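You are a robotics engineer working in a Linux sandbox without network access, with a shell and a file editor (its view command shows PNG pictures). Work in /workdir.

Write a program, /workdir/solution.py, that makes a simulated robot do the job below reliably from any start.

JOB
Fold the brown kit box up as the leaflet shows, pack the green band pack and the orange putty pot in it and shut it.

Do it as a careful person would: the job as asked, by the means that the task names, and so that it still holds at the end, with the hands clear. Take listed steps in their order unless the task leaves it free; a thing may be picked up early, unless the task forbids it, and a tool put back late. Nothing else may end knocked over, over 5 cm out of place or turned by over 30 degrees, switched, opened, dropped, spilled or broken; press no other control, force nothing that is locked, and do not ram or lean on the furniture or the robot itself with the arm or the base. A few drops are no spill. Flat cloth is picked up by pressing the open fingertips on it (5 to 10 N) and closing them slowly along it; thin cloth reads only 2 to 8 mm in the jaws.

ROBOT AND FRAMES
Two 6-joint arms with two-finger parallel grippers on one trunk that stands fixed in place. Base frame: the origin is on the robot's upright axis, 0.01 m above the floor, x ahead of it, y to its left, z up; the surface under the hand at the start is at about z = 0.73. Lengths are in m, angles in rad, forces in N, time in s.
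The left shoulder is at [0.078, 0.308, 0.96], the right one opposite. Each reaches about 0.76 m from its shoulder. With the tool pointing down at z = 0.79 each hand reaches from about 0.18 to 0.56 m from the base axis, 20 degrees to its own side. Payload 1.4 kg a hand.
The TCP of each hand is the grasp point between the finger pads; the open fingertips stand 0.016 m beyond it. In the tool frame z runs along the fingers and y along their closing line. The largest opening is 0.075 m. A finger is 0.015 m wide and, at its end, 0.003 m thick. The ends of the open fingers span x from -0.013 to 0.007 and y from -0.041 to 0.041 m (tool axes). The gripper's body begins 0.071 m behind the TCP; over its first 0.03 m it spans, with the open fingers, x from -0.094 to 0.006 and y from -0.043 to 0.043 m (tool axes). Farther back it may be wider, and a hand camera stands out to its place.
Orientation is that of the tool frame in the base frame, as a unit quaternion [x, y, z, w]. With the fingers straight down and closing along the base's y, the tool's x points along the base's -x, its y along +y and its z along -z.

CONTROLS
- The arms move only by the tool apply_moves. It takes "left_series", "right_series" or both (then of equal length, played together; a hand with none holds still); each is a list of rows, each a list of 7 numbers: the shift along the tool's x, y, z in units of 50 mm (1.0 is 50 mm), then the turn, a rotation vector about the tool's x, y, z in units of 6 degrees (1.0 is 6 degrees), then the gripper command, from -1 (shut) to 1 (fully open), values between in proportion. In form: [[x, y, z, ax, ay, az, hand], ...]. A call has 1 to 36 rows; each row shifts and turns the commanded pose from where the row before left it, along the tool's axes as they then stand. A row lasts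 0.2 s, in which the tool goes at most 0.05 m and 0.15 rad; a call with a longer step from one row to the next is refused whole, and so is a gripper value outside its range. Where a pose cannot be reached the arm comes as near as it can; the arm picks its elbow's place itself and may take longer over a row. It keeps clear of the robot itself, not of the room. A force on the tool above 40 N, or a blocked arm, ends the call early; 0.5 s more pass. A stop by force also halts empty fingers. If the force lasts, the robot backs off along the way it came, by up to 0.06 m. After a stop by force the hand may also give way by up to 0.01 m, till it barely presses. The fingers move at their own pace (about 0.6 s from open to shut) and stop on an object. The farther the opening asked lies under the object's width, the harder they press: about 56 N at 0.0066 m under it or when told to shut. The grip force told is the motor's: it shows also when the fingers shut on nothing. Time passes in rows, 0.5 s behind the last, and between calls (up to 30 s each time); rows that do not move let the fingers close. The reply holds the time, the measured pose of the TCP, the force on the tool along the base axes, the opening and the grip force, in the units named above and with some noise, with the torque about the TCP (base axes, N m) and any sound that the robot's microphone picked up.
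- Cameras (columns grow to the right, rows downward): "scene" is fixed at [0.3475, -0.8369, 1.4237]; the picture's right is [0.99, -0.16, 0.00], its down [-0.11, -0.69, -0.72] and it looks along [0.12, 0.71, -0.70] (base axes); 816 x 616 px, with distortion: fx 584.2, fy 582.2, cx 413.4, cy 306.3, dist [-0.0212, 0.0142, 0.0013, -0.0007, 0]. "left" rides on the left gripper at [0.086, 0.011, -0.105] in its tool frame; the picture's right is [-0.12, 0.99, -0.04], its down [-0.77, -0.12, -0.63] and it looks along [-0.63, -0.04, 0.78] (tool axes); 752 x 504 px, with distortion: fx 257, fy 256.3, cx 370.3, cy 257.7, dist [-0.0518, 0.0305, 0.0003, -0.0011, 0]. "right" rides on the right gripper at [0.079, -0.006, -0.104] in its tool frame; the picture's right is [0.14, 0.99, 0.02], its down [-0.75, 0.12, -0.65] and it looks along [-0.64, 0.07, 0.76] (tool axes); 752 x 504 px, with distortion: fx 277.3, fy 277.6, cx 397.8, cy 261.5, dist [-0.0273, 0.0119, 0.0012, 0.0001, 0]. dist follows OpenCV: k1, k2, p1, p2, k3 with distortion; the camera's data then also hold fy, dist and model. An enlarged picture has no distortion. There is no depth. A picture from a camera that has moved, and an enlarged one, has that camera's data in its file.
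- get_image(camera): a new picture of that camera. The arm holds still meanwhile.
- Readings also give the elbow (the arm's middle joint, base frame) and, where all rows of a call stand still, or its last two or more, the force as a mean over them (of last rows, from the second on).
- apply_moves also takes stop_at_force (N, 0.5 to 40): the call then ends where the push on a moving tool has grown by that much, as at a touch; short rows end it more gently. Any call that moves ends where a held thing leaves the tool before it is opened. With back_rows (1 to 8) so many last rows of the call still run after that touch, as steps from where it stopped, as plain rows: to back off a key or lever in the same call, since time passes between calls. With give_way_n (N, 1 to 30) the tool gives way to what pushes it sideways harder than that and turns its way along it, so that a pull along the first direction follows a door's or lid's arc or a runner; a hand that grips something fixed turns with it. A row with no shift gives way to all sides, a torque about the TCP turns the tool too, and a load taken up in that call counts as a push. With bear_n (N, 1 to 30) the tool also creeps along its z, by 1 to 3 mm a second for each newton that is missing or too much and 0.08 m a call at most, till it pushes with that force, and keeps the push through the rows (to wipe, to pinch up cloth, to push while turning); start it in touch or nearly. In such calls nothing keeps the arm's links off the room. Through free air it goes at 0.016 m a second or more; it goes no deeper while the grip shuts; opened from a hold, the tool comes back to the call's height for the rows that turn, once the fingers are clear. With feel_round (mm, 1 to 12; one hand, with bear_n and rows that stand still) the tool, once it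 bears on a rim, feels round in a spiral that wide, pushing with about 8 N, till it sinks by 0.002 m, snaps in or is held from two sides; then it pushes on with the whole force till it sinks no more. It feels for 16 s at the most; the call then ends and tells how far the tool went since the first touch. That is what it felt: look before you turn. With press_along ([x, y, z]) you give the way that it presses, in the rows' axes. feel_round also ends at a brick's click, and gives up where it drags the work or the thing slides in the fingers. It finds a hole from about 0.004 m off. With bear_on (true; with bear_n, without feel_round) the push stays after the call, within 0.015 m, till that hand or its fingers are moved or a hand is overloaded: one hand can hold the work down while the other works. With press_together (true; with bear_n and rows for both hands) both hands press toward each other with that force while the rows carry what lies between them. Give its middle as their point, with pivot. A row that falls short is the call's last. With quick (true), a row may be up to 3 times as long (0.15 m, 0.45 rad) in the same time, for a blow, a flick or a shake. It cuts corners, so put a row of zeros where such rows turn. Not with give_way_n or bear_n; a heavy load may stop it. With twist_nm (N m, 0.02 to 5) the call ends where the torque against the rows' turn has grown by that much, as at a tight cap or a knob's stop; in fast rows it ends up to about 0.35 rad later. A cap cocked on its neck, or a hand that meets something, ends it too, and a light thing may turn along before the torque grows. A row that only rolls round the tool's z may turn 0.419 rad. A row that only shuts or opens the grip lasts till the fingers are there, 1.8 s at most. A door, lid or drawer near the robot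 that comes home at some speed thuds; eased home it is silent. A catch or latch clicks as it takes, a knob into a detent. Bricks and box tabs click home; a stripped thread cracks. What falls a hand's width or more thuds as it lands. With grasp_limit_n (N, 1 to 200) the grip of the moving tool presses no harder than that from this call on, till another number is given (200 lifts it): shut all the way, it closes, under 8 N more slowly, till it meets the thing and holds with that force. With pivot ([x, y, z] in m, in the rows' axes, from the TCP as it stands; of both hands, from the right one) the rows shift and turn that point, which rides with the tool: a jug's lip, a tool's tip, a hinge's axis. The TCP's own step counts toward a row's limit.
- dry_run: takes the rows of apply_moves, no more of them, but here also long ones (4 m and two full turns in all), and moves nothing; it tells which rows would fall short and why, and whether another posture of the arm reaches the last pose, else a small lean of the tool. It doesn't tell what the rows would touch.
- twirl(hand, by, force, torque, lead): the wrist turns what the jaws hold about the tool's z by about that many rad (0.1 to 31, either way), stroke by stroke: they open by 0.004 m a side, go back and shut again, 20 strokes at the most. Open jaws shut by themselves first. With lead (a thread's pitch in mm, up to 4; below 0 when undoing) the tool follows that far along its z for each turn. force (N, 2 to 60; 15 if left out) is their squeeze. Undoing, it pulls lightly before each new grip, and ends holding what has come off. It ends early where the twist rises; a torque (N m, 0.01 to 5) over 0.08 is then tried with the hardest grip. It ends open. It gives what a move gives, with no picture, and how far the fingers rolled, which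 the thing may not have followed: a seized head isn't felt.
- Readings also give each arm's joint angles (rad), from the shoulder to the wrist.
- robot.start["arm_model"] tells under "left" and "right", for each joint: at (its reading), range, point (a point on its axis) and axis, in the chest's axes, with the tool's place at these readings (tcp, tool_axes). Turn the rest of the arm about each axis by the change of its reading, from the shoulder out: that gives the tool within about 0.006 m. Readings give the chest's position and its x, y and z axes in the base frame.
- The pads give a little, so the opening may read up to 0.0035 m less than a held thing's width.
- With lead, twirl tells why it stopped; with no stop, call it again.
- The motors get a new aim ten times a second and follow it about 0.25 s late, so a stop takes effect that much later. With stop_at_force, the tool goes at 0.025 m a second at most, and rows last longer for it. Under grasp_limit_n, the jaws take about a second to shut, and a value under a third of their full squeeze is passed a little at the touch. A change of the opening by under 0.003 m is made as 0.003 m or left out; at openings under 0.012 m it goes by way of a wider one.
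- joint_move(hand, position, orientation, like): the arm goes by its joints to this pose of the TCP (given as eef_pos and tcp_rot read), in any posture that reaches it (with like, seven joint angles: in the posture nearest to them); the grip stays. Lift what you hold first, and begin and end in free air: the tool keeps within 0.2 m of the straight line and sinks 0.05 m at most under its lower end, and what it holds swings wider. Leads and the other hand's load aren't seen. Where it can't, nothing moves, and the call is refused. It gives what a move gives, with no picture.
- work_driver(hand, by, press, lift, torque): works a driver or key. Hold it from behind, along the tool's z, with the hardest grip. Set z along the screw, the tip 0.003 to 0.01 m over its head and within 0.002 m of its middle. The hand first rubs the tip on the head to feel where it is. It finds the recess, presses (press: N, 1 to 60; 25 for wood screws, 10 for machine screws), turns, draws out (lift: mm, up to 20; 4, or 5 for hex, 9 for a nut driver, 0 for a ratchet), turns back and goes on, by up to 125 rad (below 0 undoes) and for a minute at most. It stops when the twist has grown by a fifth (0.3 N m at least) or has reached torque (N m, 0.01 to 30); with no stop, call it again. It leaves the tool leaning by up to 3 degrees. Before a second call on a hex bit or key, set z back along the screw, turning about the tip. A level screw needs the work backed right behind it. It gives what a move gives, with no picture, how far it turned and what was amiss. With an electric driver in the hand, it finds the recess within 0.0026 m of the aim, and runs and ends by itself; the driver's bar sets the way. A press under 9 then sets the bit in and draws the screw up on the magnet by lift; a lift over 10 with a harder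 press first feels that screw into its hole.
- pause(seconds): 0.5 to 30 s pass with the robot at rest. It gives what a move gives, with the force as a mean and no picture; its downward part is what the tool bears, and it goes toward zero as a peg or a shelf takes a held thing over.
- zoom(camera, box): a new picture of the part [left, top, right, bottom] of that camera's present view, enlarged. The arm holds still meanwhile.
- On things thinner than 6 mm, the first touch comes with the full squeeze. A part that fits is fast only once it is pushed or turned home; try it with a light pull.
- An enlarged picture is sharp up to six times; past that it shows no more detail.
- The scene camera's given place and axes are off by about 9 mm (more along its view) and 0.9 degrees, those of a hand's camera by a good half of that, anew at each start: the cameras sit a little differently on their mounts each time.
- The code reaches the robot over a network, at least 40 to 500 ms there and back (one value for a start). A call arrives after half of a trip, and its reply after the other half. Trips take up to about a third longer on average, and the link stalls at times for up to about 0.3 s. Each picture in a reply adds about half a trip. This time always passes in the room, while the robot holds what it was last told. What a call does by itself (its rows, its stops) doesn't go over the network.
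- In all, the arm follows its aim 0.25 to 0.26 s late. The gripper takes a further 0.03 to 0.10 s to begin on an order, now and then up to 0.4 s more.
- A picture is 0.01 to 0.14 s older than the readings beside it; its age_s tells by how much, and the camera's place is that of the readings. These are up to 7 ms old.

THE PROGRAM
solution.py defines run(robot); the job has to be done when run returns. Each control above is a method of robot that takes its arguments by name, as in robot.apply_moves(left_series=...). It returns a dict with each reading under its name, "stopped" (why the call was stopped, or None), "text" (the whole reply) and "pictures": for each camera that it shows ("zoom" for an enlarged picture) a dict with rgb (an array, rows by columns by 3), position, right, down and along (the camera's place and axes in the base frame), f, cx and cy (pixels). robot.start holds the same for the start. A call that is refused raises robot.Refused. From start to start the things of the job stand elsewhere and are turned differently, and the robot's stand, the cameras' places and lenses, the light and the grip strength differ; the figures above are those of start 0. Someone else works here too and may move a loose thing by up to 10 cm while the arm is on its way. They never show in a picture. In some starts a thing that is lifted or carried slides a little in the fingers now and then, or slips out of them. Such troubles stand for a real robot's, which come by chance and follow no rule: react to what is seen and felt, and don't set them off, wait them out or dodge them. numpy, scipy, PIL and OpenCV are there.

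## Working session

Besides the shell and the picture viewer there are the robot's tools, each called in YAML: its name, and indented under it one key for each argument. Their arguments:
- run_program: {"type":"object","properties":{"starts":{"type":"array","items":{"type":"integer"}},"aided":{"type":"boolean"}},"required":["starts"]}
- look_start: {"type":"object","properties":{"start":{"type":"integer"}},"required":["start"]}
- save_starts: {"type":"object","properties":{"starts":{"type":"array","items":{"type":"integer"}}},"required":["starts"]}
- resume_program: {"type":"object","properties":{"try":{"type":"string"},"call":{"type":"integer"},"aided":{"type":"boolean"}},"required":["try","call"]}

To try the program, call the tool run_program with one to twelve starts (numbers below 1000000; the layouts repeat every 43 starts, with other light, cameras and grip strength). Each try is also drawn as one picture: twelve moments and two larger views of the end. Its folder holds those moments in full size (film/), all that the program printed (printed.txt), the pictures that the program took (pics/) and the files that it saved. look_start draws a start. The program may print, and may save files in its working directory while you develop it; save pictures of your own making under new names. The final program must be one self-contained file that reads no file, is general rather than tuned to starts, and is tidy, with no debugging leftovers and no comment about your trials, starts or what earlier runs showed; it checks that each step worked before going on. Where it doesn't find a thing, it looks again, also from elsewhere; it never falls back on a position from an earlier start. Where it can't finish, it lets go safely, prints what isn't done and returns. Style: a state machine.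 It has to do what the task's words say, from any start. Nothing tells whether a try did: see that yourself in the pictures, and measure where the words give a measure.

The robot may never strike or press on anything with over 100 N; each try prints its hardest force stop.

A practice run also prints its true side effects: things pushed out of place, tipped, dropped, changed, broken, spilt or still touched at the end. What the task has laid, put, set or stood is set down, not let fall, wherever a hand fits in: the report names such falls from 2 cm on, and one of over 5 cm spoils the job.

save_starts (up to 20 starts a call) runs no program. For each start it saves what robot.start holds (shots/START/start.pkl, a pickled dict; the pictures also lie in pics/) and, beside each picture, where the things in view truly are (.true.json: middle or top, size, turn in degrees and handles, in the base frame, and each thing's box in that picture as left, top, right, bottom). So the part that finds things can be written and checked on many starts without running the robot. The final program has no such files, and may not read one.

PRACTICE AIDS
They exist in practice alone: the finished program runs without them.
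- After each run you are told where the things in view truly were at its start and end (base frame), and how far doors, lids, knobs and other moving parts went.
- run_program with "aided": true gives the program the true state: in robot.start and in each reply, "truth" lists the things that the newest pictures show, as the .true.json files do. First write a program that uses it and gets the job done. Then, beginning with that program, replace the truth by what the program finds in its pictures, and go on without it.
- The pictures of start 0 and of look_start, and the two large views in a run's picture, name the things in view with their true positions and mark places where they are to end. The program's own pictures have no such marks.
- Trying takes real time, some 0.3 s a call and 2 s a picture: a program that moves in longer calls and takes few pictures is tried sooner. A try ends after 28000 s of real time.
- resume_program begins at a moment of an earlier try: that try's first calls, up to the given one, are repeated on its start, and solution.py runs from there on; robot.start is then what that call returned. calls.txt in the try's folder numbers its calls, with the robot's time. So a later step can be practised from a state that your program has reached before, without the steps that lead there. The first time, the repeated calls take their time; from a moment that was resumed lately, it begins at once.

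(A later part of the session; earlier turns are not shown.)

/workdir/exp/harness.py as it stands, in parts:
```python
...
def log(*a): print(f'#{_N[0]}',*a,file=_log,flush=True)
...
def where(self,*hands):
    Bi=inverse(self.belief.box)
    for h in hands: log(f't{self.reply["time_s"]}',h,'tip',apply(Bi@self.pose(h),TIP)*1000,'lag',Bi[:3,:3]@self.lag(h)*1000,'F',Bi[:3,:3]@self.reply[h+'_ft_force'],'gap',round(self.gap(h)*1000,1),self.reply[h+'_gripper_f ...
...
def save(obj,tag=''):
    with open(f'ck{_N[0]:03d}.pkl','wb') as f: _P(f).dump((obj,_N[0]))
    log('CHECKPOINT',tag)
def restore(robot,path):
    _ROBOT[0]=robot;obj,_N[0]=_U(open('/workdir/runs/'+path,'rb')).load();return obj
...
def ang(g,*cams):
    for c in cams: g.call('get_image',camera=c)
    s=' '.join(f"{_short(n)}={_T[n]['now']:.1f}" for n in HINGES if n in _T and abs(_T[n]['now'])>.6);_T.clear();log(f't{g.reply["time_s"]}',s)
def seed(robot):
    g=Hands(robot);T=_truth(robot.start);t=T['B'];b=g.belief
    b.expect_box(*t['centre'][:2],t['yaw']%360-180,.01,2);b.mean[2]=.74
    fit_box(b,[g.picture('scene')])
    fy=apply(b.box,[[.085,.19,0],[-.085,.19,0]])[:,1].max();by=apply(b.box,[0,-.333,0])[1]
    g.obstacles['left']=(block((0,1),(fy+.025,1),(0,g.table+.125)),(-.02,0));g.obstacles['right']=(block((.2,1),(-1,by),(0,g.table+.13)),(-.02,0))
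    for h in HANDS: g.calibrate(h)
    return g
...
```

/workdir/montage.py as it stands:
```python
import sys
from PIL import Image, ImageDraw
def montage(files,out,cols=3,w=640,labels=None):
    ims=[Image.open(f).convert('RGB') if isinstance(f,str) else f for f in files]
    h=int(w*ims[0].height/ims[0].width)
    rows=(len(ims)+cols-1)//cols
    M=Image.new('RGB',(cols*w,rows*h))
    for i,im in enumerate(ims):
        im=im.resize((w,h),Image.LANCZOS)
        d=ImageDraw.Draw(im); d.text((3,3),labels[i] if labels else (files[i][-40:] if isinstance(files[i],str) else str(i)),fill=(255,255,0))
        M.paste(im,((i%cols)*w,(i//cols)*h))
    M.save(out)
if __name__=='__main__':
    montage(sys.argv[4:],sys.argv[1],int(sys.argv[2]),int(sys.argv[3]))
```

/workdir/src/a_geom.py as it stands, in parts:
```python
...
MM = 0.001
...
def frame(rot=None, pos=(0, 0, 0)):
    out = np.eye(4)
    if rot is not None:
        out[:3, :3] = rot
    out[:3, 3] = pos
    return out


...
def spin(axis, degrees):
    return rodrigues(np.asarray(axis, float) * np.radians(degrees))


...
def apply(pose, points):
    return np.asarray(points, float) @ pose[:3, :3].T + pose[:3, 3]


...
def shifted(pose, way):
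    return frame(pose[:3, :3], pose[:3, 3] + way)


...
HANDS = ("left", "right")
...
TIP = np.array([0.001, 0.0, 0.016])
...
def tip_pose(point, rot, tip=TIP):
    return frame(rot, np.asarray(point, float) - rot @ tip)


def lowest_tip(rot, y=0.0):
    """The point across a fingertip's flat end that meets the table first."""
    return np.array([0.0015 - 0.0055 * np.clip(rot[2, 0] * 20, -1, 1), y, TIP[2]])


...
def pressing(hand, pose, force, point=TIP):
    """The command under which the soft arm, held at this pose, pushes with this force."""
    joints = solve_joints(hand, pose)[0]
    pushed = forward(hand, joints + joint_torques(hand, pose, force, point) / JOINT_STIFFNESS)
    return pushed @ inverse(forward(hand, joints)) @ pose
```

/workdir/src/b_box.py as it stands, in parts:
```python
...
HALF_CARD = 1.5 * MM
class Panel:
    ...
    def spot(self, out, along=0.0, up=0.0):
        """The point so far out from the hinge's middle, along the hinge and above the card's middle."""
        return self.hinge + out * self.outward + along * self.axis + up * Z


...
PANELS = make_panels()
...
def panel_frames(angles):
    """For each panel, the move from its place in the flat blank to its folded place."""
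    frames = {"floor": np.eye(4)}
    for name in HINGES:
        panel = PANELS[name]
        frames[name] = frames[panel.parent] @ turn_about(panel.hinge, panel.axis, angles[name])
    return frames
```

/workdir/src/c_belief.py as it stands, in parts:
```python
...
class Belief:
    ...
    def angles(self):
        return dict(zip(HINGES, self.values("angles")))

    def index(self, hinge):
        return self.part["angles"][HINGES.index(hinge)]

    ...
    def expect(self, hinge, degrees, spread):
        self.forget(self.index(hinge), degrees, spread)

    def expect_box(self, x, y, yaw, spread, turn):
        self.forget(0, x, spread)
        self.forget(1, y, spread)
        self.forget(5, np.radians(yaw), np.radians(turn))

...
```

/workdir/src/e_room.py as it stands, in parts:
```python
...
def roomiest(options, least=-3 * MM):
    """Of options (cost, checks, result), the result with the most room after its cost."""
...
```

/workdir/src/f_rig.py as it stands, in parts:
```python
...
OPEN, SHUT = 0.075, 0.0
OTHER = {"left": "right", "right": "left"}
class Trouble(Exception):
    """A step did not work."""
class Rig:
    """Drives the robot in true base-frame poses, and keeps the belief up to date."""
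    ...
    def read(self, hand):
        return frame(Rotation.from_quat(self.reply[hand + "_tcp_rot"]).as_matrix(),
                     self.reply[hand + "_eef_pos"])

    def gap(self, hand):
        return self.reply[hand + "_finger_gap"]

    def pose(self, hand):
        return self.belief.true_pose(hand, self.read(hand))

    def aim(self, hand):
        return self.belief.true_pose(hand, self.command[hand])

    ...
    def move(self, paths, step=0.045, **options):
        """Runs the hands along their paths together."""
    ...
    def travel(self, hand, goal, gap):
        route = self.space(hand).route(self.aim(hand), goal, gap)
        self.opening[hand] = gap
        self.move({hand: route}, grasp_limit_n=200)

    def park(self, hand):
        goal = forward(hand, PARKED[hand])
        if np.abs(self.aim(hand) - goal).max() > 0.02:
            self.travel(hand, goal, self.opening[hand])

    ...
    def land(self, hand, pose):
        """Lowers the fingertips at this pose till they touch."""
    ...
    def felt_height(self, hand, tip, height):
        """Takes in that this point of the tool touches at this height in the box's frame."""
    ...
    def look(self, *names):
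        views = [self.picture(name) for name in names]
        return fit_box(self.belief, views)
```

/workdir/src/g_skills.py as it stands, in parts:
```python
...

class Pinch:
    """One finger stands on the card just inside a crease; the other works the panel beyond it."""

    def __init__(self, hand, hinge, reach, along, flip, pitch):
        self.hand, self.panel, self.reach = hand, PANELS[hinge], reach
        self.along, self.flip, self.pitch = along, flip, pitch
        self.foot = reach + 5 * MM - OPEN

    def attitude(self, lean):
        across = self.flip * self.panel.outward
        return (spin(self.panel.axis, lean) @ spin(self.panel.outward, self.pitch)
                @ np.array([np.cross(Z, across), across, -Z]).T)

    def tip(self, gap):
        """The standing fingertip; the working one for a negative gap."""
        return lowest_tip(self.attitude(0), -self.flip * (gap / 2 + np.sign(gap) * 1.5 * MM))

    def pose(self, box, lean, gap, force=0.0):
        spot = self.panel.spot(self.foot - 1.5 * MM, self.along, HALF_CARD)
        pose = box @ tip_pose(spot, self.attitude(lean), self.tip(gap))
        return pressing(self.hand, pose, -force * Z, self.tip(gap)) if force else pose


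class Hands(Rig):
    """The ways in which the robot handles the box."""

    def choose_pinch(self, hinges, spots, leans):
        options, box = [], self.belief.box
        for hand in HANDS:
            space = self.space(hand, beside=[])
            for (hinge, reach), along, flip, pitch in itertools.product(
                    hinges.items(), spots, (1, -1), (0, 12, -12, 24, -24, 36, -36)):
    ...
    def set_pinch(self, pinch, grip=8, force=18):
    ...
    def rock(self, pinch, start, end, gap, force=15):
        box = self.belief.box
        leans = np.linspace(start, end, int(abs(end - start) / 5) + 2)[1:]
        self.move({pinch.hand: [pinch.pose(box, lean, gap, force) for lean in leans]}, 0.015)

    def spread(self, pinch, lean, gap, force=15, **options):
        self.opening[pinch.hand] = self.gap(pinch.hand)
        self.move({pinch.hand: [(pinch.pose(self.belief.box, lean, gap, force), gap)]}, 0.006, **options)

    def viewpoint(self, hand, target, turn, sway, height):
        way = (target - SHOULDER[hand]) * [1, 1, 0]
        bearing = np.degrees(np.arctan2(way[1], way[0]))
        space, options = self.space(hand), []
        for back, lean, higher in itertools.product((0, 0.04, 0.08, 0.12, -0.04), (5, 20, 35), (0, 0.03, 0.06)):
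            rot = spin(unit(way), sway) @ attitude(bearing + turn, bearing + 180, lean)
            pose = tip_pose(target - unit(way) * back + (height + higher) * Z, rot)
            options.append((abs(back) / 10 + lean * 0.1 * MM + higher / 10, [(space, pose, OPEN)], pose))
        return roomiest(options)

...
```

resume_program:
  try: "016_start0"
  call: 15
  aided: true

```text
start 0: the program ran to its end; ended at 92 s after 39 calls; force stops 0; side effects: none; picture: runs/017_start0/film.png
truly, at the start (base frame, m): brown kit box middle [0.387, -0.178, 0.732], turned -168.0 degrees; green band pack middle [0.556, 0.026, 0.749], turned 94.0 degrees; brown kit box inside top [0.388, -0.18, 0.733], turned -168.0 degrees; orange putty pot middle [0.591, -0.101, 0.752], turned 96.0 degrees; blue lead middle [0.452, 0.393, 0.743]; brown kit box right side middle [0.272, -0.202, 0.732], turned to -0.0 degrees (shut 90.0, open 0.0); red lead middle [0.452, 0.361, 0.743]; brown kit box back wall middle [0.409, -0.284, 0.732], turned to 0.0 degrees (shut 90.0, open 0.0); brown kit box right back ear middle [0.294, -0.307, 0.732], turned to -0.0 degrees (shut 90.0, open 0.0); black lead middle [0.453, 0.33, 0.743]; brown kit box front wall middle [0.366, -0.072, 0.732], turned to 0.1 degrees (shut 90.0, open 0.0); brown kit box right front ear middle [0.25, -0.097, 0.732], turned to 0.1 degrees (shut 90.0, open 0.0); blue plug middle [0.223, 0.39, 0.747], turned 90.0 degrees; red plug middle [0.224, 0.359, 0.747], turned -88.0 degrees; yellow lead middle [0.453, 0.299, 0.743]; brown kit box wall top middle [0.36, -0.043, 0.732], turned to 0.0 degrees (shut 90.0, open 0.0)
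truly, at the end (base frame, m): brown kit box middle [0.387, -0.179, 0.732], turned -168.0 degrees; green band pack middle [0.556, 0.026, 0.749], turned 94.0 degrees; brown kit box inside top [0.388, -0.181, 0.733], turned -168.0 degrees; orange putty pot middle [0.591, -0.101, 0.752], turned 96.0 degrees; brown kit box right side middle [0.272, -0.203, 0.738], turned to 13.9 degrees (shut 90.0, open 0.0); brown kit box right back ear middle [0.294, -0.308, 0.738], turned to 0.0 degrees (shut 90.0, open 0.0); brown kit box back wall middle [0.409, -0.285, 0.732], turned to 0.0 degrees (shut 90.0, open 0.0); brown kit box right front ear middle [0.251, -0.098, 0.738], turned to 0.1 degrees (shut 90.0, open 0.0); brown kit box front wall middle [0.365, -0.073, 0.732], turned to 0.0 degrees (shut 90.0, open 0.0); brown kit box right lid wing middle [0.325, -0.411, 0.732], turned to -0.0 degrees (shut 90.0, open 0.0); brown kit box wall top middle [0.359, -0.044, 0.732], turned to 0.0 degrees (shut 90.0, open 0.0); brown kit box lid middle [0.43, -0.386, 0.732], turned to 0.4 degrees (shut 90.0, open 0.0); brown kit box left side middle [0.502, -0.155, 0.739], turned to 15.4 degrees (shut 90.0, open 0.0); brown kit box inner wall middle [0.353, -0.015, 0.732], turned to 0.0 degrees (shut 90.0, open 0.0); brown kit box left back ear middle [0.524, -0.261, 0.739], turned to 0.0 degrees (shut 90.0, open 0.0); blue plug middle [0.223, 0.39, 0.747], turned 90.0 degrees
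truly, parts that move: brown kit box right side turns from 90 (shut) to 0 (open) degrees: -0 at the start, -0 to 37.4 on the way, 13.9 at the end; brown kit box back wall turns from 90 (shut) to 0 (open) degrees: 0 at the start, 0 to 0.1 on the way, 0 at the end; brown kit box right back ear turns from 90 (shut) to 0 (open) degrees: -0 at the start, -0 to -0 on the way, 0 at the end; brown kit box front wall turns from 90 (shut) to 0 (open) degrees: 0.1 at the start, 0 to 0.1 on the way, 0 at the end; brown kit box right front ear turns from 90 (shut) to 0 (open) degrees: 0.1 at the start, 0.1 to 0.1 on the way, 0.1 at the end; brown kit box wall top turns from 90 (shut) to 0 (open) degrees: 0 at the start, 0 to 0 on the way, 0 at the end; brown kit box right lid wing turns from 90 (shut) to 0 (open) degrees: -0 at the start, -0 to -0 on the way, -0 at the end; brown kit box left side turns from 90 (shut) to 0 (open) degrees: -0 at the start, -0 to 39.3 on the way, 15.4 at the end
```

```bash
cd /workdir && cat $(./last)/log.txt; python3 montage.py tmp/m.png 3 600 $(ls $(./last)/pics/*zoom.png | head -9)
```

```text
#15 roomiest 20.0
#15 far right 0 1 0
#17 fit r98/99 box [ 373. -178.  732.] 12.3 d [-14.   0.   0.] 0  
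#23 t48.2 right tip [111.2  -0.5  -2.6] lag [-0.7 -1.6  4.3] F [-7.9 -2.   8.4] gap 74.9 0.1 tilt [3.8 0.4]
#23 felt 3.1
#24 t55.1 right tip [112.6  -3.7  -5.1] lag [-20.1  19.   18. ] F [-4.4 -0.3 30.4] gap 61.6 11.9 tilt [2.3 0.8]
#24 slide [ 0.2 -3.5 -5.2]
#24 t55.1 right tip [112.4  -0.1  -5.1] lag [-20.1  19.   18. ] F [-4.4 -0.3 30.4] gap 61.6 11.9 tilt [2.3 0.8]
#25 t55.1 
#26 t56.9 right tip [106.7  -1.2  -0.7] lag [14.  22.  18.3] F [ 2.1  1.5 27.9] gap 61.2 9.1 tilt [-6.6  0.7]
#27 t56.9 far=12.0
#28 t58.7 right tip [102.   -1.1   3.5] lag [36.4 21.9 24.9] F [ 3.1  4.1 25.8] gap 60.4 14.9 tilt [-14.1   0.5]
#29 t58.7 far=21.6
#30 t60.1 right tip [97.3 -0.5  5.2] lag [57.6 21.9 33. ] F [ 4.2  4.  24.4] gap 59.7 10.1 tilt [-20.8   0.5]
#31 t60.1 far=30.7
#32 t61.9 right tip [91.4 -0.8  5.7] lag [74.7 20.5 44. ] F [ 6.5  3.5 24.2] gap 57.8 10.5 tilt [-27.6   0.5]
#33 t61.9 far=39.3
#36 fit r53/69 box [ 372. -183.  731.] 11.9 d [-16.  -4.  -1.] 1  far=15/15
#36 roomiest 19.1
#36 near right -0.03 -1 0
#38 fit r103/103 box [ 369. -177.  732.] 12.3 d [-19.   2.   0.] 1  far=16/15
#41 t73.0 right tip [-110.4  -30.8   -0.1] lag [-2.3  0.4  1.6] F [-0.4 -1.4 14.5] gap 74.9 0.1 tilt [-2.8 -0.3]
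#41 felt -0.5
#42 t80.5 right tip [-119.4  -31.2   -3.4] lag [39.8 20.   7.3] F [ 1.5  0.1 22.4] gap 67.3 13.9 tilt [-0.8  0.5]
#42 slide [-9.9 -1.2 -4.4]
#42 t80.5 right tip [-109.5  -30.    -3.4] lag [39.8 20.   7.3] F [ 1.5  0.1 22.4] gap 67.3 13.9 tilt [-0.8  0.5]
#43 t80.5 far=15.4
#44 t82.6 right tip [-104.2  -31.6    2.8] lag [13.7 20.9  6.5] F [-1.1  0.2 20.5] gap 66.1 14.6 tilt [ 6.4 -0. ]
#45 t82.6 near=10.7 far=15.4
#46 t84.4 right tip [-100.2  -31.9    6.3] lag [-10.7  20.8  10.4] F [-2.5 -0.7 25.9] gap 65.4 13.3 tilt [13.8  0.1]
#47 t84.4 near=21.2 far=15.4
#48 t86.3 right tip [-98.2 -32.8   9.7] lag [-35.7  19.4  18.5] F [-1.8  1.2 29.1] gap 61.9 12.1 tilt [21.4  0.4]
#49 t86.3 near=30.4 far=15.4
#50 t88.0 right tip [-98.8 -32.5  11.8] lag [-63.2  18.6  30.5] F [-7.4  0.1 26.4] gap 54.0 10.8 tilt [29.1  0.6]
#51 t88.0 near=37.4 far=15.4
#54 fit r84/86 box [ 364. -178.  732.] 12.7 d [-23.   1.   0.] 1  near=14/14 far=16/15
#54 CHECKPOINT 
```

View /workdir/tmp/m.png

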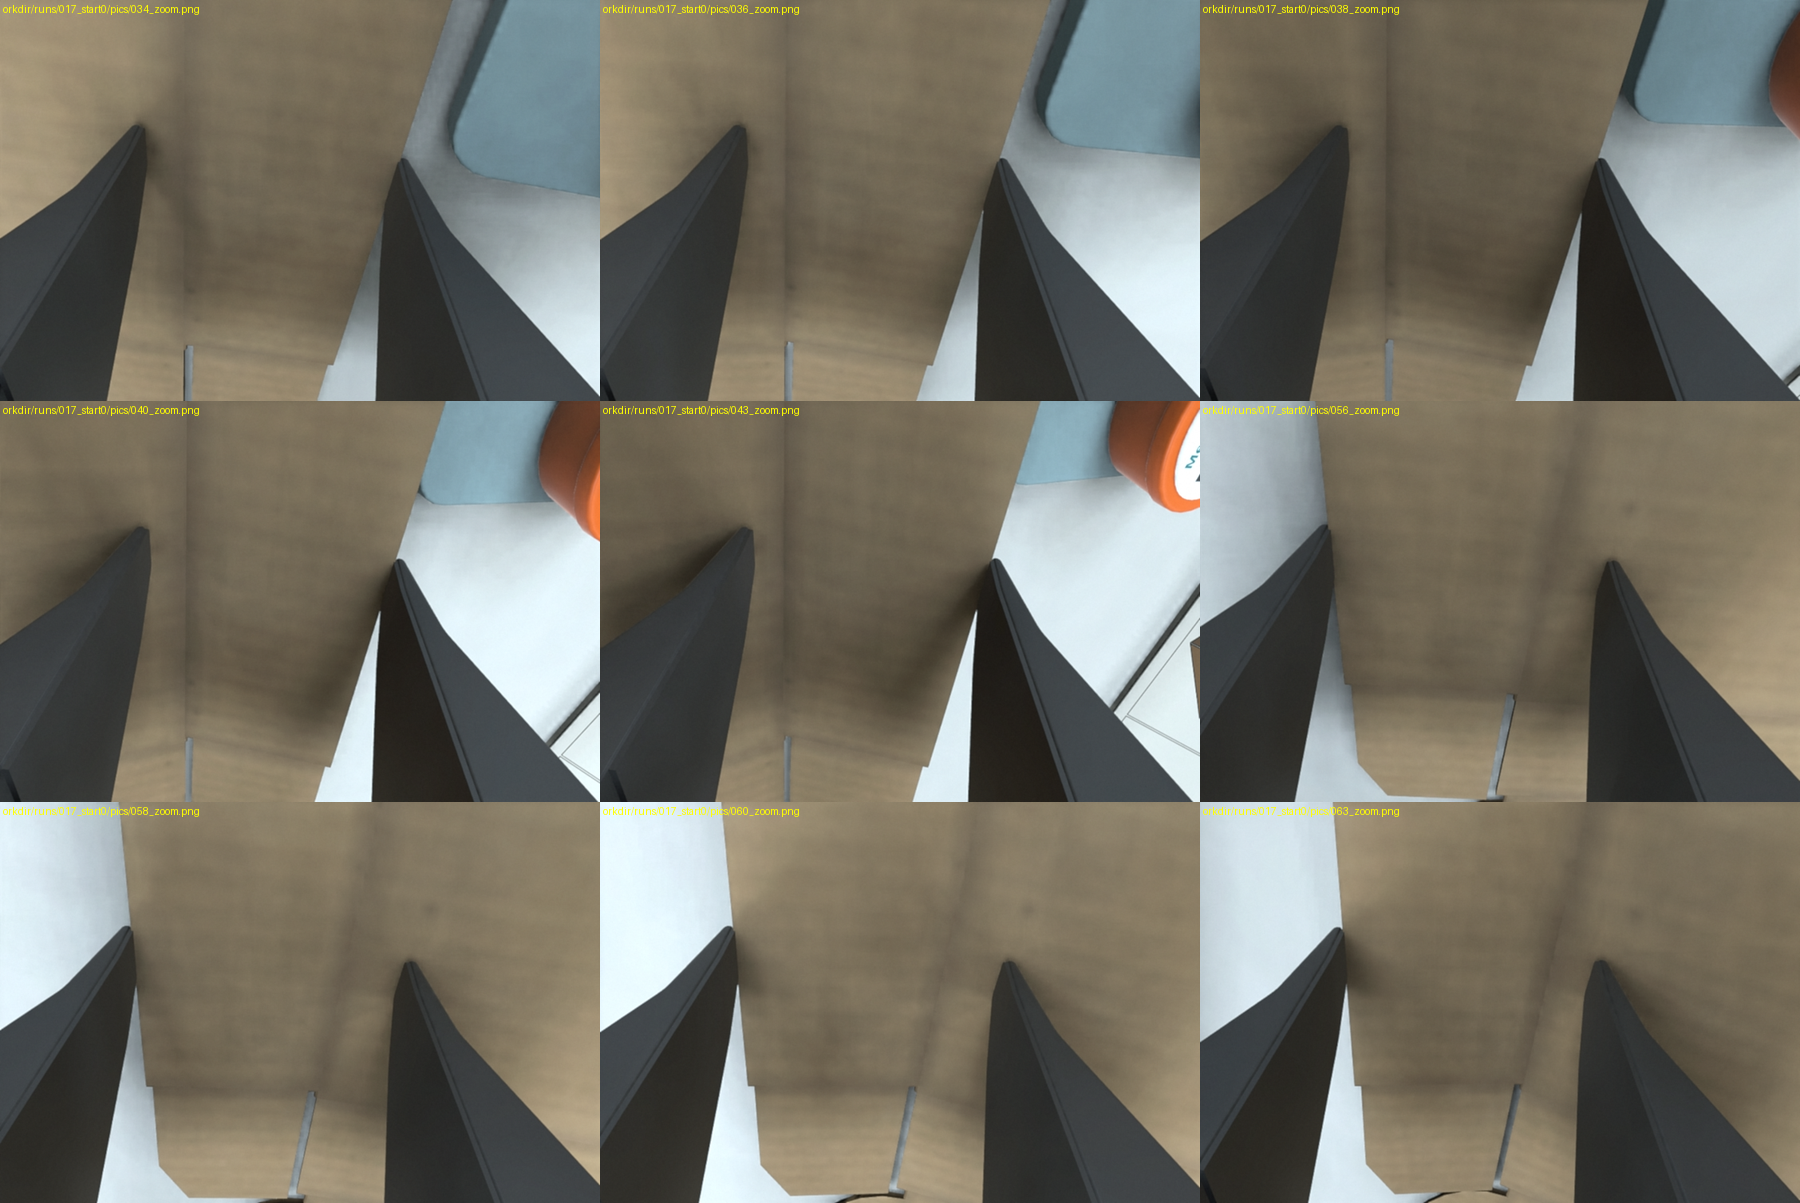

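```bash
cd /workdir && cat > exp/e8.py <<'EOF'
def side(g,names,grip,force):
    name,p=g.choose_pinch({n:PANELS[n].length for n in names},(0,.03,-.03,.06,-.06),(-4,35));h=p.hand
    log(name,h,p.along,p.flip,p.pitch)
    g.park(OTHER[h]);g.set_pinch(p,grip,force)
    def w(): g.where(h);ang(g,h)
    g.rock(p,-3,33,g.gap(h)-.002,force);w()
    g.spread(p,33,OPEN,grasp_limit_n=200);g.rock(p,33,0,OPEN,20);w()
    g.move({h:[(p.pose(g.belief.box,0,.063,force),.063),.035]},.006,grasp_limit_n=grip);w()
    g.rock(p,0,25,.055,force);w()
    g.rock(p,25,0,.035,20);w()
    g.spread(p,0,.014);w()
    for a in (10,20,30):
        g.rock(p,a-10,a,.014);w()
        g.spread(p,a,.06,grasp_limit_n=200);ang(g,h)
        if a<30: g.spread(p,a,.014)
    Q=p.pose(g.belief.box,10,.06);g.rock(p,30,10,.06);g.move({h:[Q,shifted(Q,.08*Z)]},.02);g.look(h,'scene');save(g)
    return name
def main(robot):
    g=restore(robot,'016_start0/ck015.pkl')
    side(g,['far'],12,25)
EOF
./mk exp/e8.py
```

```text
(no output)
```

resume_program:
  try: "016_start0"
  call: 15
  aided: true

```text
start 0: the program ran to its end; ended at 97 s after 40 calls; force stops 0; side effects: none; picture: runs/018_start0/film.png
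truly, at the start (base frame, m): brown kit box middle [0.387, -0.178, 0.732], turned -168.0 degrees; green band pack middle [0.556, 0.026, 0.749], turned 94.0 degrees; brown kit box inside top [0.388, -0.18, 0.733], turned -168.0 degrees; orange putty pot middle [0.591, -0.101, 0.752], turned 96.0 degrees; blue lead middle [0.452, 0.393, 0.743]; brown kit box right side middle [0.272, -0.202, 0.732], turned to -0.0 degrees (shut 90.0, open 0.0); red lead middle [0.452, 0.361, 0.743]; brown kit box back wall middle [0.409, -0.284, 0.732], turned to 0.0 degrees (shut 90.0, open 0.0); brown kit box right back ear middle [0.294, -0.307, 0.732], turned to -0.0 degrees (shut 90.0, open 0.0); black lead middle [0.453, 0.33, 0.743]; brown kit box front wall middle [0.366, -0.072, 0.732], turned to 0.1 degrees (shut 90.0, open 0.0); brown kit box right front ear middle [0.25, -0.097, 0.732], turned to 0.1 degrees (shut 90.0, open 0.0); blue plug middle [0.223, 0.39, 0.747], turned 90.0 degrees; red plug middle [0.224, 0.359, 0.747], turned -88.0 degrees; yellow lead middle [0.453, 0.299, 0.743]; brown kit box wall top middle [0.36, -0.043, 0.732], turned to 0.0 degrees (shut 90.0, open 0.0)
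truly, at the end (base frame, m): brown kit box middle [0.364, -0.189, 0.732], turned -168.0 degrees; brown kit box inside top [0.365, -0.191, 0.733], turned -168.0 degrees; orange putty pot middle [0.591, -0.101, 0.752], turned 96.0 degrees; brown kit box left side middle [0.48, -0.165, 0.736], turned to 9.9 degrees (shut 90.0, open 0.0); brown kit box left back ear middle [0.502, -0.27, 0.737], turned to 0.7 degrees (shut 90.0, open 0.0); brown kit box left front ear middle [0.457, -0.059, 0.736], turned to 0.3 degrees (shut 90.0, open 0.0); kit goods board middle [0.57, -0.02, 0.735], turned -80.0 degrees; brown kit box back wall middle [0.387, -0.295, 0.732], turned to 0.1 degrees (shut 90.0, open 0.0); brown kit box front wall middle [0.342, -0.083, 0.732], turned to 0.6 degrees (shut 90.0, open 0.0); brown kit box wall top middle [0.336, -0.054, 0.732], turned to 0.0 degrees (shut 90.0, open 0.0); brown kit box left lid wing middle [0.514, -0.377, 0.733], turned to 1.4 degrees (shut 90.0, open 0.0); brown kit box inner wall middle [0.33, -0.025, 0.733], turned to 0.0 degrees (shut 90.0, open 0.0); brown kit box lid middle [0.408, -0.396, 0.732], turned to 0.3 degrees (shut 90.0, open 0.0); brown kit box right side middle [0.249, -0.213, 0.732], turned to 0.1 degrees (shut 90.0, open 0.0); blue plug middle [0.223, 0.39, 0.747], turned 90.0 degrees; brown kit box right back ear middle [0.271, -0.318, 0.732], turned to 0.1 degrees (shut 90.0, open 0.0)
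truly, parts that move: brown kit box right side turns from 90 (shut) to 0 (open) degrees: -0 at the start, -0 to 0.1 on the way, 0.1 at the end; brown kit box back wall turns from 90 (shut) to 0 (open) degrees: 0 at the start, 0 to 0.4 on the way, 0.1 at the end; brown kit box right back ear turns from 90 (shut) to 0 (open) degrees: -0 at the start, -0 to 0.1 on the way, 0.1 at the end; brown kit box front wall turns from 90 (shut) to 0 (open) degrees: 0.1 at the start, 0 to 0.8 on the way, 0.6 at the end; brown kit box right front ear turns from 90 (shut) to 0 (open) degrees: 0.1 at the start, 0.1 to 0.1 on the way, 0.1 at the end; brown kit box wall top turns from 90 (shut) to 0 (open) degrees: 0 at the start, 0 to 0 on the way, 0 at the end; brown kit box left side turns from 90 (shut) to 0 (open) degrees: -0 at the start, -0 to 43.9 on the way, 9.9 at the end; brown kit box left front ear turns from 90 (shut) to 0 (open) degrees: 0 at the start, 0 to 0.3 on the way, 0.3 at the end
```

```bash
cd /workdir && tail -n +5 $(./last)/log.txt; python3 montage.py tmp/m.png 3 500 $(ls $(./last)/pics/*.png | tail -6)
```

```text
#23 felt 3.1
#24 t55.0 right tip [112.5  -3.3  -4.8] lag [-18.6  17.7  16.8] F [-3.2 -0.2 29.2] gap 61.9 13.6 tilt [2.3 0.8]
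#24 slide [ 0.3 -3.2 -5. ]
#25 t57.5 right tip [92.2 -0.2  6.5] lag [70.9 19.5 43. ] F [ 6.4  4.6 21.6] gap 57.8 9.6 tilt [-27.9   0.2]
#26 t57.5 far=39.8
#28 t62.4 right tip [118.7  -1.2  -2.3] lag [-9.1 15.9 13.6] F [-2.  -0.5 23. ] gap 73.3 0.1 tilt [-0.4  0.2]
#29 t62.4 far=14.9
#30 t68.7 right tip [109.5  -1.3  -4.1] lag [-10.4  20.   15.7] F [ 1.2  0.4 27.3] gap 58.9 14.7 tilt [0.4 0.2]
#31 t68.7 far=15.1
#32 t71.6 right tip [97.2 -0.7  6.3] lag [59.2 20.  34.2] F [ 4.5  3.1 23.4] gap 55.9 8.5 tilt [-22.2   0.1]
#33 t71.6 far=43.9
#34 t73.7 right tip [109.9  -0.2  -1.6] lag [13.  17.2 15.3] F [ 2.  -0.3 22.8] gap 56.6 13.0 tilt [-2.8  0.1]
#35 t73.7 far=18.6
#36 t76.3 right tip [108.8  -0.5   1.3] lag [26.1 12.8 14.3] F [ 6.7  0.6 13.1] gap 56.2 9.6 tilt [-4.5  0. ]
#37 t76.3 far=20.7
#38 t77.8 right tip [93.5 -3.4  3.1] lag [29.   9.9 17. ] F [ 2.9  0.5 16.7] gap 49.8 12.4 tilt [-10.9   0.9]
#39 t77.8 far=27.4
#41 t80.0 far=19.5
#43 t83.8 right tip [91.9 -2.1  9.9] lag [43.9 10.8 30.1] F [-0.9 -0.4 36.5] gap 26.6 55.9 tilt [-20.2   0.3]
#44 t83.8 far=42.4
#46 t85.9 front=0.8 far=2.8 fbe=0.7 fw=2.1
#48 t89.8 right tip [75.9 -4.2 -1.1] lag [42.  8. 28.] F [-4.  -0.7 26.7] gap 12.9 0.1 tilt [-26.    0.8]
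#49 t89.8 far=2.3 fbe=0.7 fw=2.1
#51 t92.3 far=2.3 fbe=0.7 fw=2.1
#55 fit r110/119 s281/321 box [ 357. -187.  731.] 12.3 d [-7.  2. -1.] 0  far=11/10
#55 CHECKPOINT 
```

View /workdir/tmp/m.png

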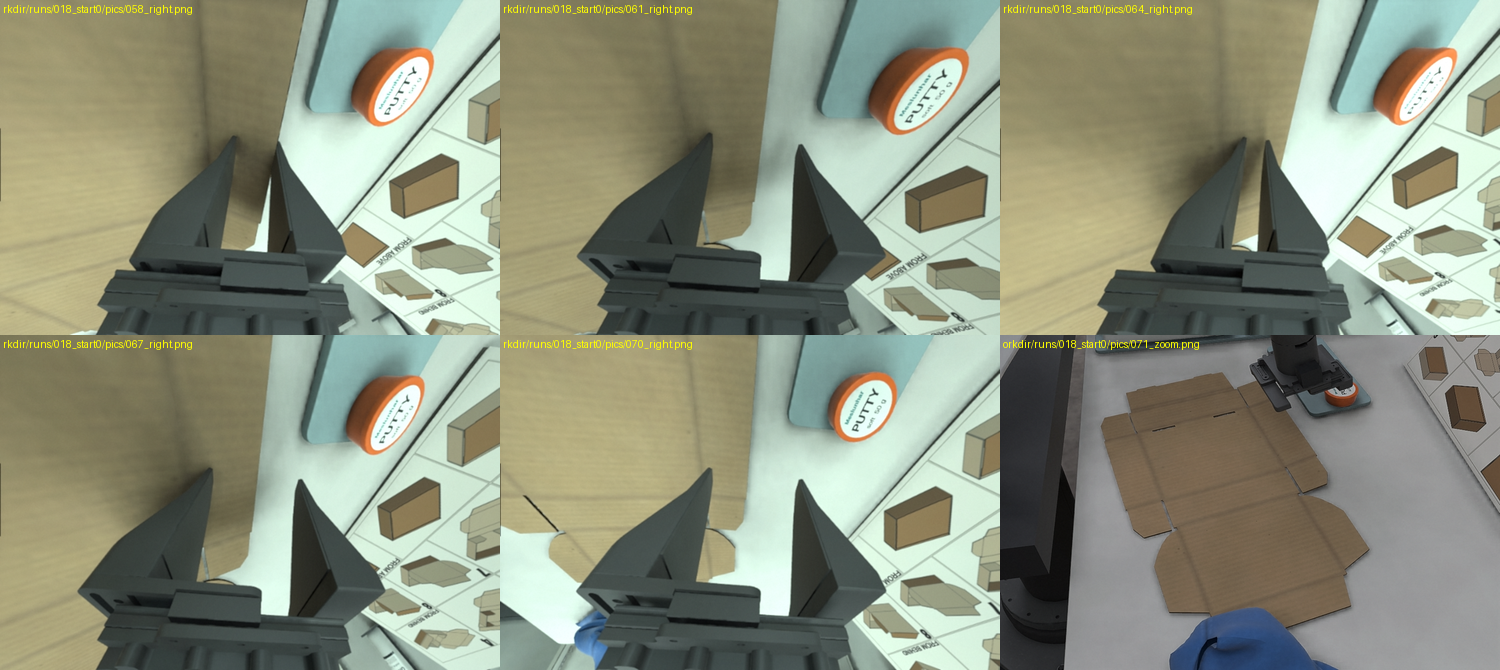

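```bash
cd /workdir && python3 - <<'EOF'
s=open('src/g_skills.py').read()
a=s.index("class Hands(Rig):");b=s.index("    def viewpoint(")
new='''class Grasp:
    """A panel held by its faces."""

    def __init__(self, hand, name, out, along, slant, flip):
        self.hand, self.name = hand, name
        panel = PANELS[name]
        ahead = spin(Z, slant) @ -panel.outward
        rot = np.array([np.cross(flip * Z, ahead), flip * Z, ahead]).T
        self.local = tip_pose(panel.spot(out, along), rot)
        outline = (panel.outline[:, :2] / MM).astype(np.float32)
        self.firm = all(cv2.pointPolygonTest(outline, tuple(point[:2] / MM), True) > 2
                        for point in apply(self.local, [TIP + 4 * MM * Z, TIP - 24 * MM * Z]))

    def pose(self, box, angles, back=0.0):
        return box @ panel_frames(angles)[self.name] @ self.local @ frame(None, -back * Z)


class Hands(Rig):
    """The ways in which the robot handles the box."""

    springback = 24.0

    def choose_pinch(self, sides):
        options, box = [], self.belief.box
        for hand in HANDS:
            space = self.space(hand, beside=[])
            for side, along, flip, pitch in itertools.product(
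                    sides, (0, 0.03, -0.03, 0.06, -0.06), (1, -1), (0, 12, -12, 24, -24, 36, -36)):
                pinch = Pinch(hand, side, along, flip, pitch)
                checks = [(space, pinch.pose(box, lean, OPEN), OPEN) for lean in (-4, ROCK + 5)]
                options.append((abs(pitch) * 0.25 * MM + abs(along) * 0.03, checks, pinch))
        return roomiest(options)

    def ratchet(self, pinch):
        """Raises a side that lies flat: pinches its edge, rocks the hand, and takes it deeper."""
        hand, belief, length = pinch.hand, self.belief, pinch.panel.length
        self.park(OTHER[hand])
        self.travel(hand, shifted(pinch.pose(belief.box, -3, OPEN), 0.035 * Z), OPEN)
        self.look(hand)
        self.land(hand, pinch.pose(belief.box, -3, OPEN))
        self.felt_height(hand, pinch.tip(-OPEN), -HALF_CARD)
        self.move({hand: [pinch.pose(belief.box, -2.5, OPEN, STAND), 0.035]}, 0.008, grasp_limit_n=12)
        self.where(hand)
        gap = self.gap(hand)
        if gap < length + 3 * MM:
            raise Trouble("the finger missed the edge of the %s side" % pinch.name)
        pinch.foot = length - gap
        slide = apply(self.pose(hand), pinch.tip(gap)) - apply(pinch.pose(belief.box, 0, gap), pinch.tip(gap))
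        belief.expect_box(*(belief.box[:2, 3] + slide[:2]), belief.yaw, 0.003, 1.5)
        box = belief.box
        for stroke in range(5):
            self.move({hand: [pinch.pose(box, lean, gap - 3 * MM, STAND)
                              for lean in np.linspace(0, ROCK, 8)]}, 0.02)
            gap = self.opening[hand] = self.gap(hand)
            self.where(hand);ang(self,hand)
            self.move({hand: [(pinch.pose(box, ROCK - 5, OPEN, 15), OPEN), OPEN,
                              *(pinch.pose(box, lean, OPEN, 12) for lean in (20, 10, 0)),
                              pinch.pose(box, 0, OPEN), shifted(pinch.pose(box, 0, OPEN), 5 * MM * Z)]},
                      0.012, grasp_limit_n=200)
            if gap < 0.04:
                break
            pinch.foot, gap = -20 * MM, OPEN - 5 * MM
            stance = pinch.pose(box, 0, OPEN)
            self.move({hand: [shifted(stance, 5 * MM * Z), shifted(stance, -2 * MM * Z),
                              pinch.pose(box, 0, gap, STAND), 0.035]}, 0.008, grasp_limit_n=12)
            gap = self.gap(hand)
            self.where(hand)
        self.move({hand: [shifted(self.aim(hand), 0.07 * Z)]}, 0.03)
        belief.expect(pinch.name, 72, 15)

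    def choose_grasp(self, hands, names, stages, beside=None, cost=lambda grasp: 0):
        """A grasp that has room at every stage: a pose of the box and its changed angles."""
        options = []
        for hand, name in itertools.product(hands, names):
            panel = PANELS[name]
            places = [(self.space(hand, angles, [name], beside, box),
                       box @ panel_frames({**self.belief.angles, **angles})[name]) for box, angles in stages]
            half = np.ptp(panel.slab @ panel.axis) / 2
            alongs = np.linspace(22 * MM - half, half - 22 * MM, int(half / 0.03) * 2 + 1)
            for out, along, slant, flip in itertools.product(
                    (0.3, 0.5, 0.7), alongs, range(-120, 121, 15), (1, -1)):
                grasp = Grasp(hand, name, out * panel.length, along, slant, flip)
                if grasp.firm:
                    checks = [(space, place @ grasp.local, 3 * MM) for space, place in places]
                    checks += [(*checks[0][:2], AJAR), (*checks[-1][:2], LOOSE)]
                    checks += [(space, pose @ frame(None, -BACK * Z), gap) for space, pose, gap in checks[-2:]]
                    upright = min(-pose[2, 2] for _, pose, _ in checks)
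                    options.append((6 * MM * (1 - upright) + abs(along) * 0.02 + cost(grasp), checks, grasp))
        return roomiest(options)

    def take(self, grasp):
        hand, belief = grasp.hand, self.belief
        if self.holder is None:
            self.park(OTHER[hand])
        self.travel(hand, grasp.pose(belief.box, belief.angles, BACK), AJAR)
        self.look(hand)
        self.move({hand: [grasp.pose(belief.box, belief.angles, back) for back in (BACK - 5 * MM, 0)] + [SHUT]}, 0.02)
        self.where(hand)
        if not 0.3 * MM < self.gap(hand) < 0.014:
            raise Trouble("the fingers missed the %s" % grasp.name)

    def let_go(self, hand):
        pose = self.pose(hand)
        self.move({hand: [pose, LOOSE, pose @ frame(None, -0.07 * Z)]}, 0.02)

    def carry(self, grasp, goal):
        """Folds the box to these angles by the panel that is held."""
        start = self.belief.angles
        count = int(max(abs(goal[name] - start[name]) for name in goal) / 7) + 1
        path = [grasp.pose(self.belief.box, {**start, **{n: start[n] + (a - start[n]) * share for n, a in goal.items()}})
                for share in np.arange(1, count + 1) / count]
        self.move({grasp.hand: path + [SHUT]}, 0.03)
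        for name, angle in goal.items():
            self.belief.expect(name, angle, 5)

    def bend(self, hands, name, goal, beside=None):
        """Creases a panel past the goal, so that it springs back to it."""
        box, start = self.belief.box, self.belief.angles[name]
        peak = goal + self.springback * np.sign(goal - start)
        grasp = self.choose_grasp(hands, [name], [(box, {name: a}) for a in (start, (start + peak) / 2, peak, goal)], beside)
        self.take(grasp)
        self.carry(grasp, {name: peak})
        self.where(grasp.hand);ang(self,grasp.hand)
        self.carry(grasp, {name: goal})
        self.let_go(grasp.hand)
        self.look(grasp.hand, "scene")

    def hold_down(self, hand, spots, away):
        box, space, options = self.belief.box, self.space(hand, beside=[]), []
        for (x, y), yaw, lean, towards in itertools.product(spots, range(0, 360, 30), (15, 28), (0, -45, 45)):
            rot = attitude(yaw, away + towards, lean)
            pose = tip_pose((x * MM, y * MM, HALF_CARD), rot, lowest_tip(rot))
            options.append(((lean + abs(towards) / 3) * 0.2 * MM + 3 * MM * abs(rot[1, 0]), [(space, box @ pose, SHUT)], pose))
        pose = roomiest(options)
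        tip = lowest_tip(pose[:3, :3])
        self.park(OTHER[hand])
        self.travel(hand, shifted(box @ pose, 0.03 * Z), SHUT)
        self.look(hand)
        self.land(hand, self.belief.box @ pose)
        self.felt_height(hand, tip, HALF_CARD)
        self.move({hand: [pressing(hand, self.belief.box @ pose, -15 * Z, tip)]}, 0.01)
        self.where(hand)
        self.holder = hand

    def lift_off(self):
        hand, self.holder = self.holder, None
        self.move({hand: [self.pose(hand), shifted(self.pose(hand), 0.04 * Z)]}, 0.015)

'''
s=s[:a]+new+s[b:]
s=s.replace('''    def __init__(self, hand, hinge, reach, along, flip, pitch):
        self.hand, self.panel, self.reach = hand, PANELS[hinge], reach
''','''    def __init__(self, hand, name, along, flip, pitch):
        self.hand, self.name, self.panel = hand, name, PANELS[name]
''').replace("self.foot = reach + 5 * MM - OPEN","self.foot = self.panel.length + 5 * MM - OPEN")
s=s.replace("class Pinch:","AJAR, LOOSE, BACK = 0.04, 0.02, 0.05\nROCK, STAND = 36, 24\n\n\nclass Pinch:")
open('src/g_skills.py','w').write(s)
EOF
cat > exp/fakehooks.py <<'EOF'
_ra=Hands.ratchet
def _rat(s,p):
    n=[0]
    def gap(h):
        v=Rig.gap(s,h)
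        if h==p.hand and abs(v-.035)<1e-4:
            n[0]+=1
            if n[0]<10: return .066
        return v
    s.gap=gap;_ra(s,p);del s.gap
Hands.ratchet=_rat
_gap=Rig.gap
Rig.gap=lambda s,h:max(_gap(s,h),.002)
EOF
cat > exp/e9.py <<'EOF'
def main(robot):
    g=seed(robot) if 'FAKE' in globals() else restore(robot,'016_start0/ck015.pkl')
    todo=['near','far']
    while todo:
        p=g.choose_pinch(todo);todo.remove(p.name)
        g.ratchet(p);g.look(p.hand,'scene');save(g)
        g.bend(HANDS,p.name,88,[]);save(g)
    g.hold_down('left',[(0,110),(-50,110)],90)
    for e in('near','far'): g.bend(['right'],e+' back ear',90)
    g.lift_off();save(g)
    g.hold_down('right',[(0,-160),(-50,-160)],270)
    for e in('near','far'): g.bend(['left'],e+' front ear',90)
    g.lift_off();save(g)
EOF
./mk exp/e9.py; python3 fake.py 0 2 3 10 12 13
```

```text
0 cpu1 t72 n23 short0 16 12 15 20 20 20 20
   run:1210 > main:1230 > bend:1100 > choose_grasp:1069 > roomiest:767 sol.Trouble: no hand has room for the next step
2 cpu1 t73 n23 short0 12 8 14 20 18 20 18
   run:1210 > main:1230 > bend:1100 > choose_grasp:1069 > roomiest:767 sol.Trouble: no hand has room for the next step
3 cpu1 t164 n56 short0 18 14 16 20 18 20 19 13 19 19 10
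   run:1210 > main:1232 > bend:1100 > choose_grasp:1069 > roomiest:767 sol.Trouble: no hand has room for the next step
10 cpu1 t70 n23 short0 13 8 16 20 18 20 20
   run:1210 > main:1230 > bend:1100 > choose_grasp:1069 > roomiest:767 sol.Trouble: no hand has room for the next step
12 cpu1 t154 n49 short0 16 12 18 18 16 18 12 20 5
   run:1210 > main:1230 > bend:1100 > choose_grasp:1069 > roomiest:767 sol.Trouble: no hand has room for the next step
13 cpu1 t145 n55 short0 16 12 16 20 20 20 20 0 20 19 8
   run:1210 > main:1232 > bend:1100 > choose_grasp:1069 > roomiest:767 sol.Trouble: no hand has room for the next step
```

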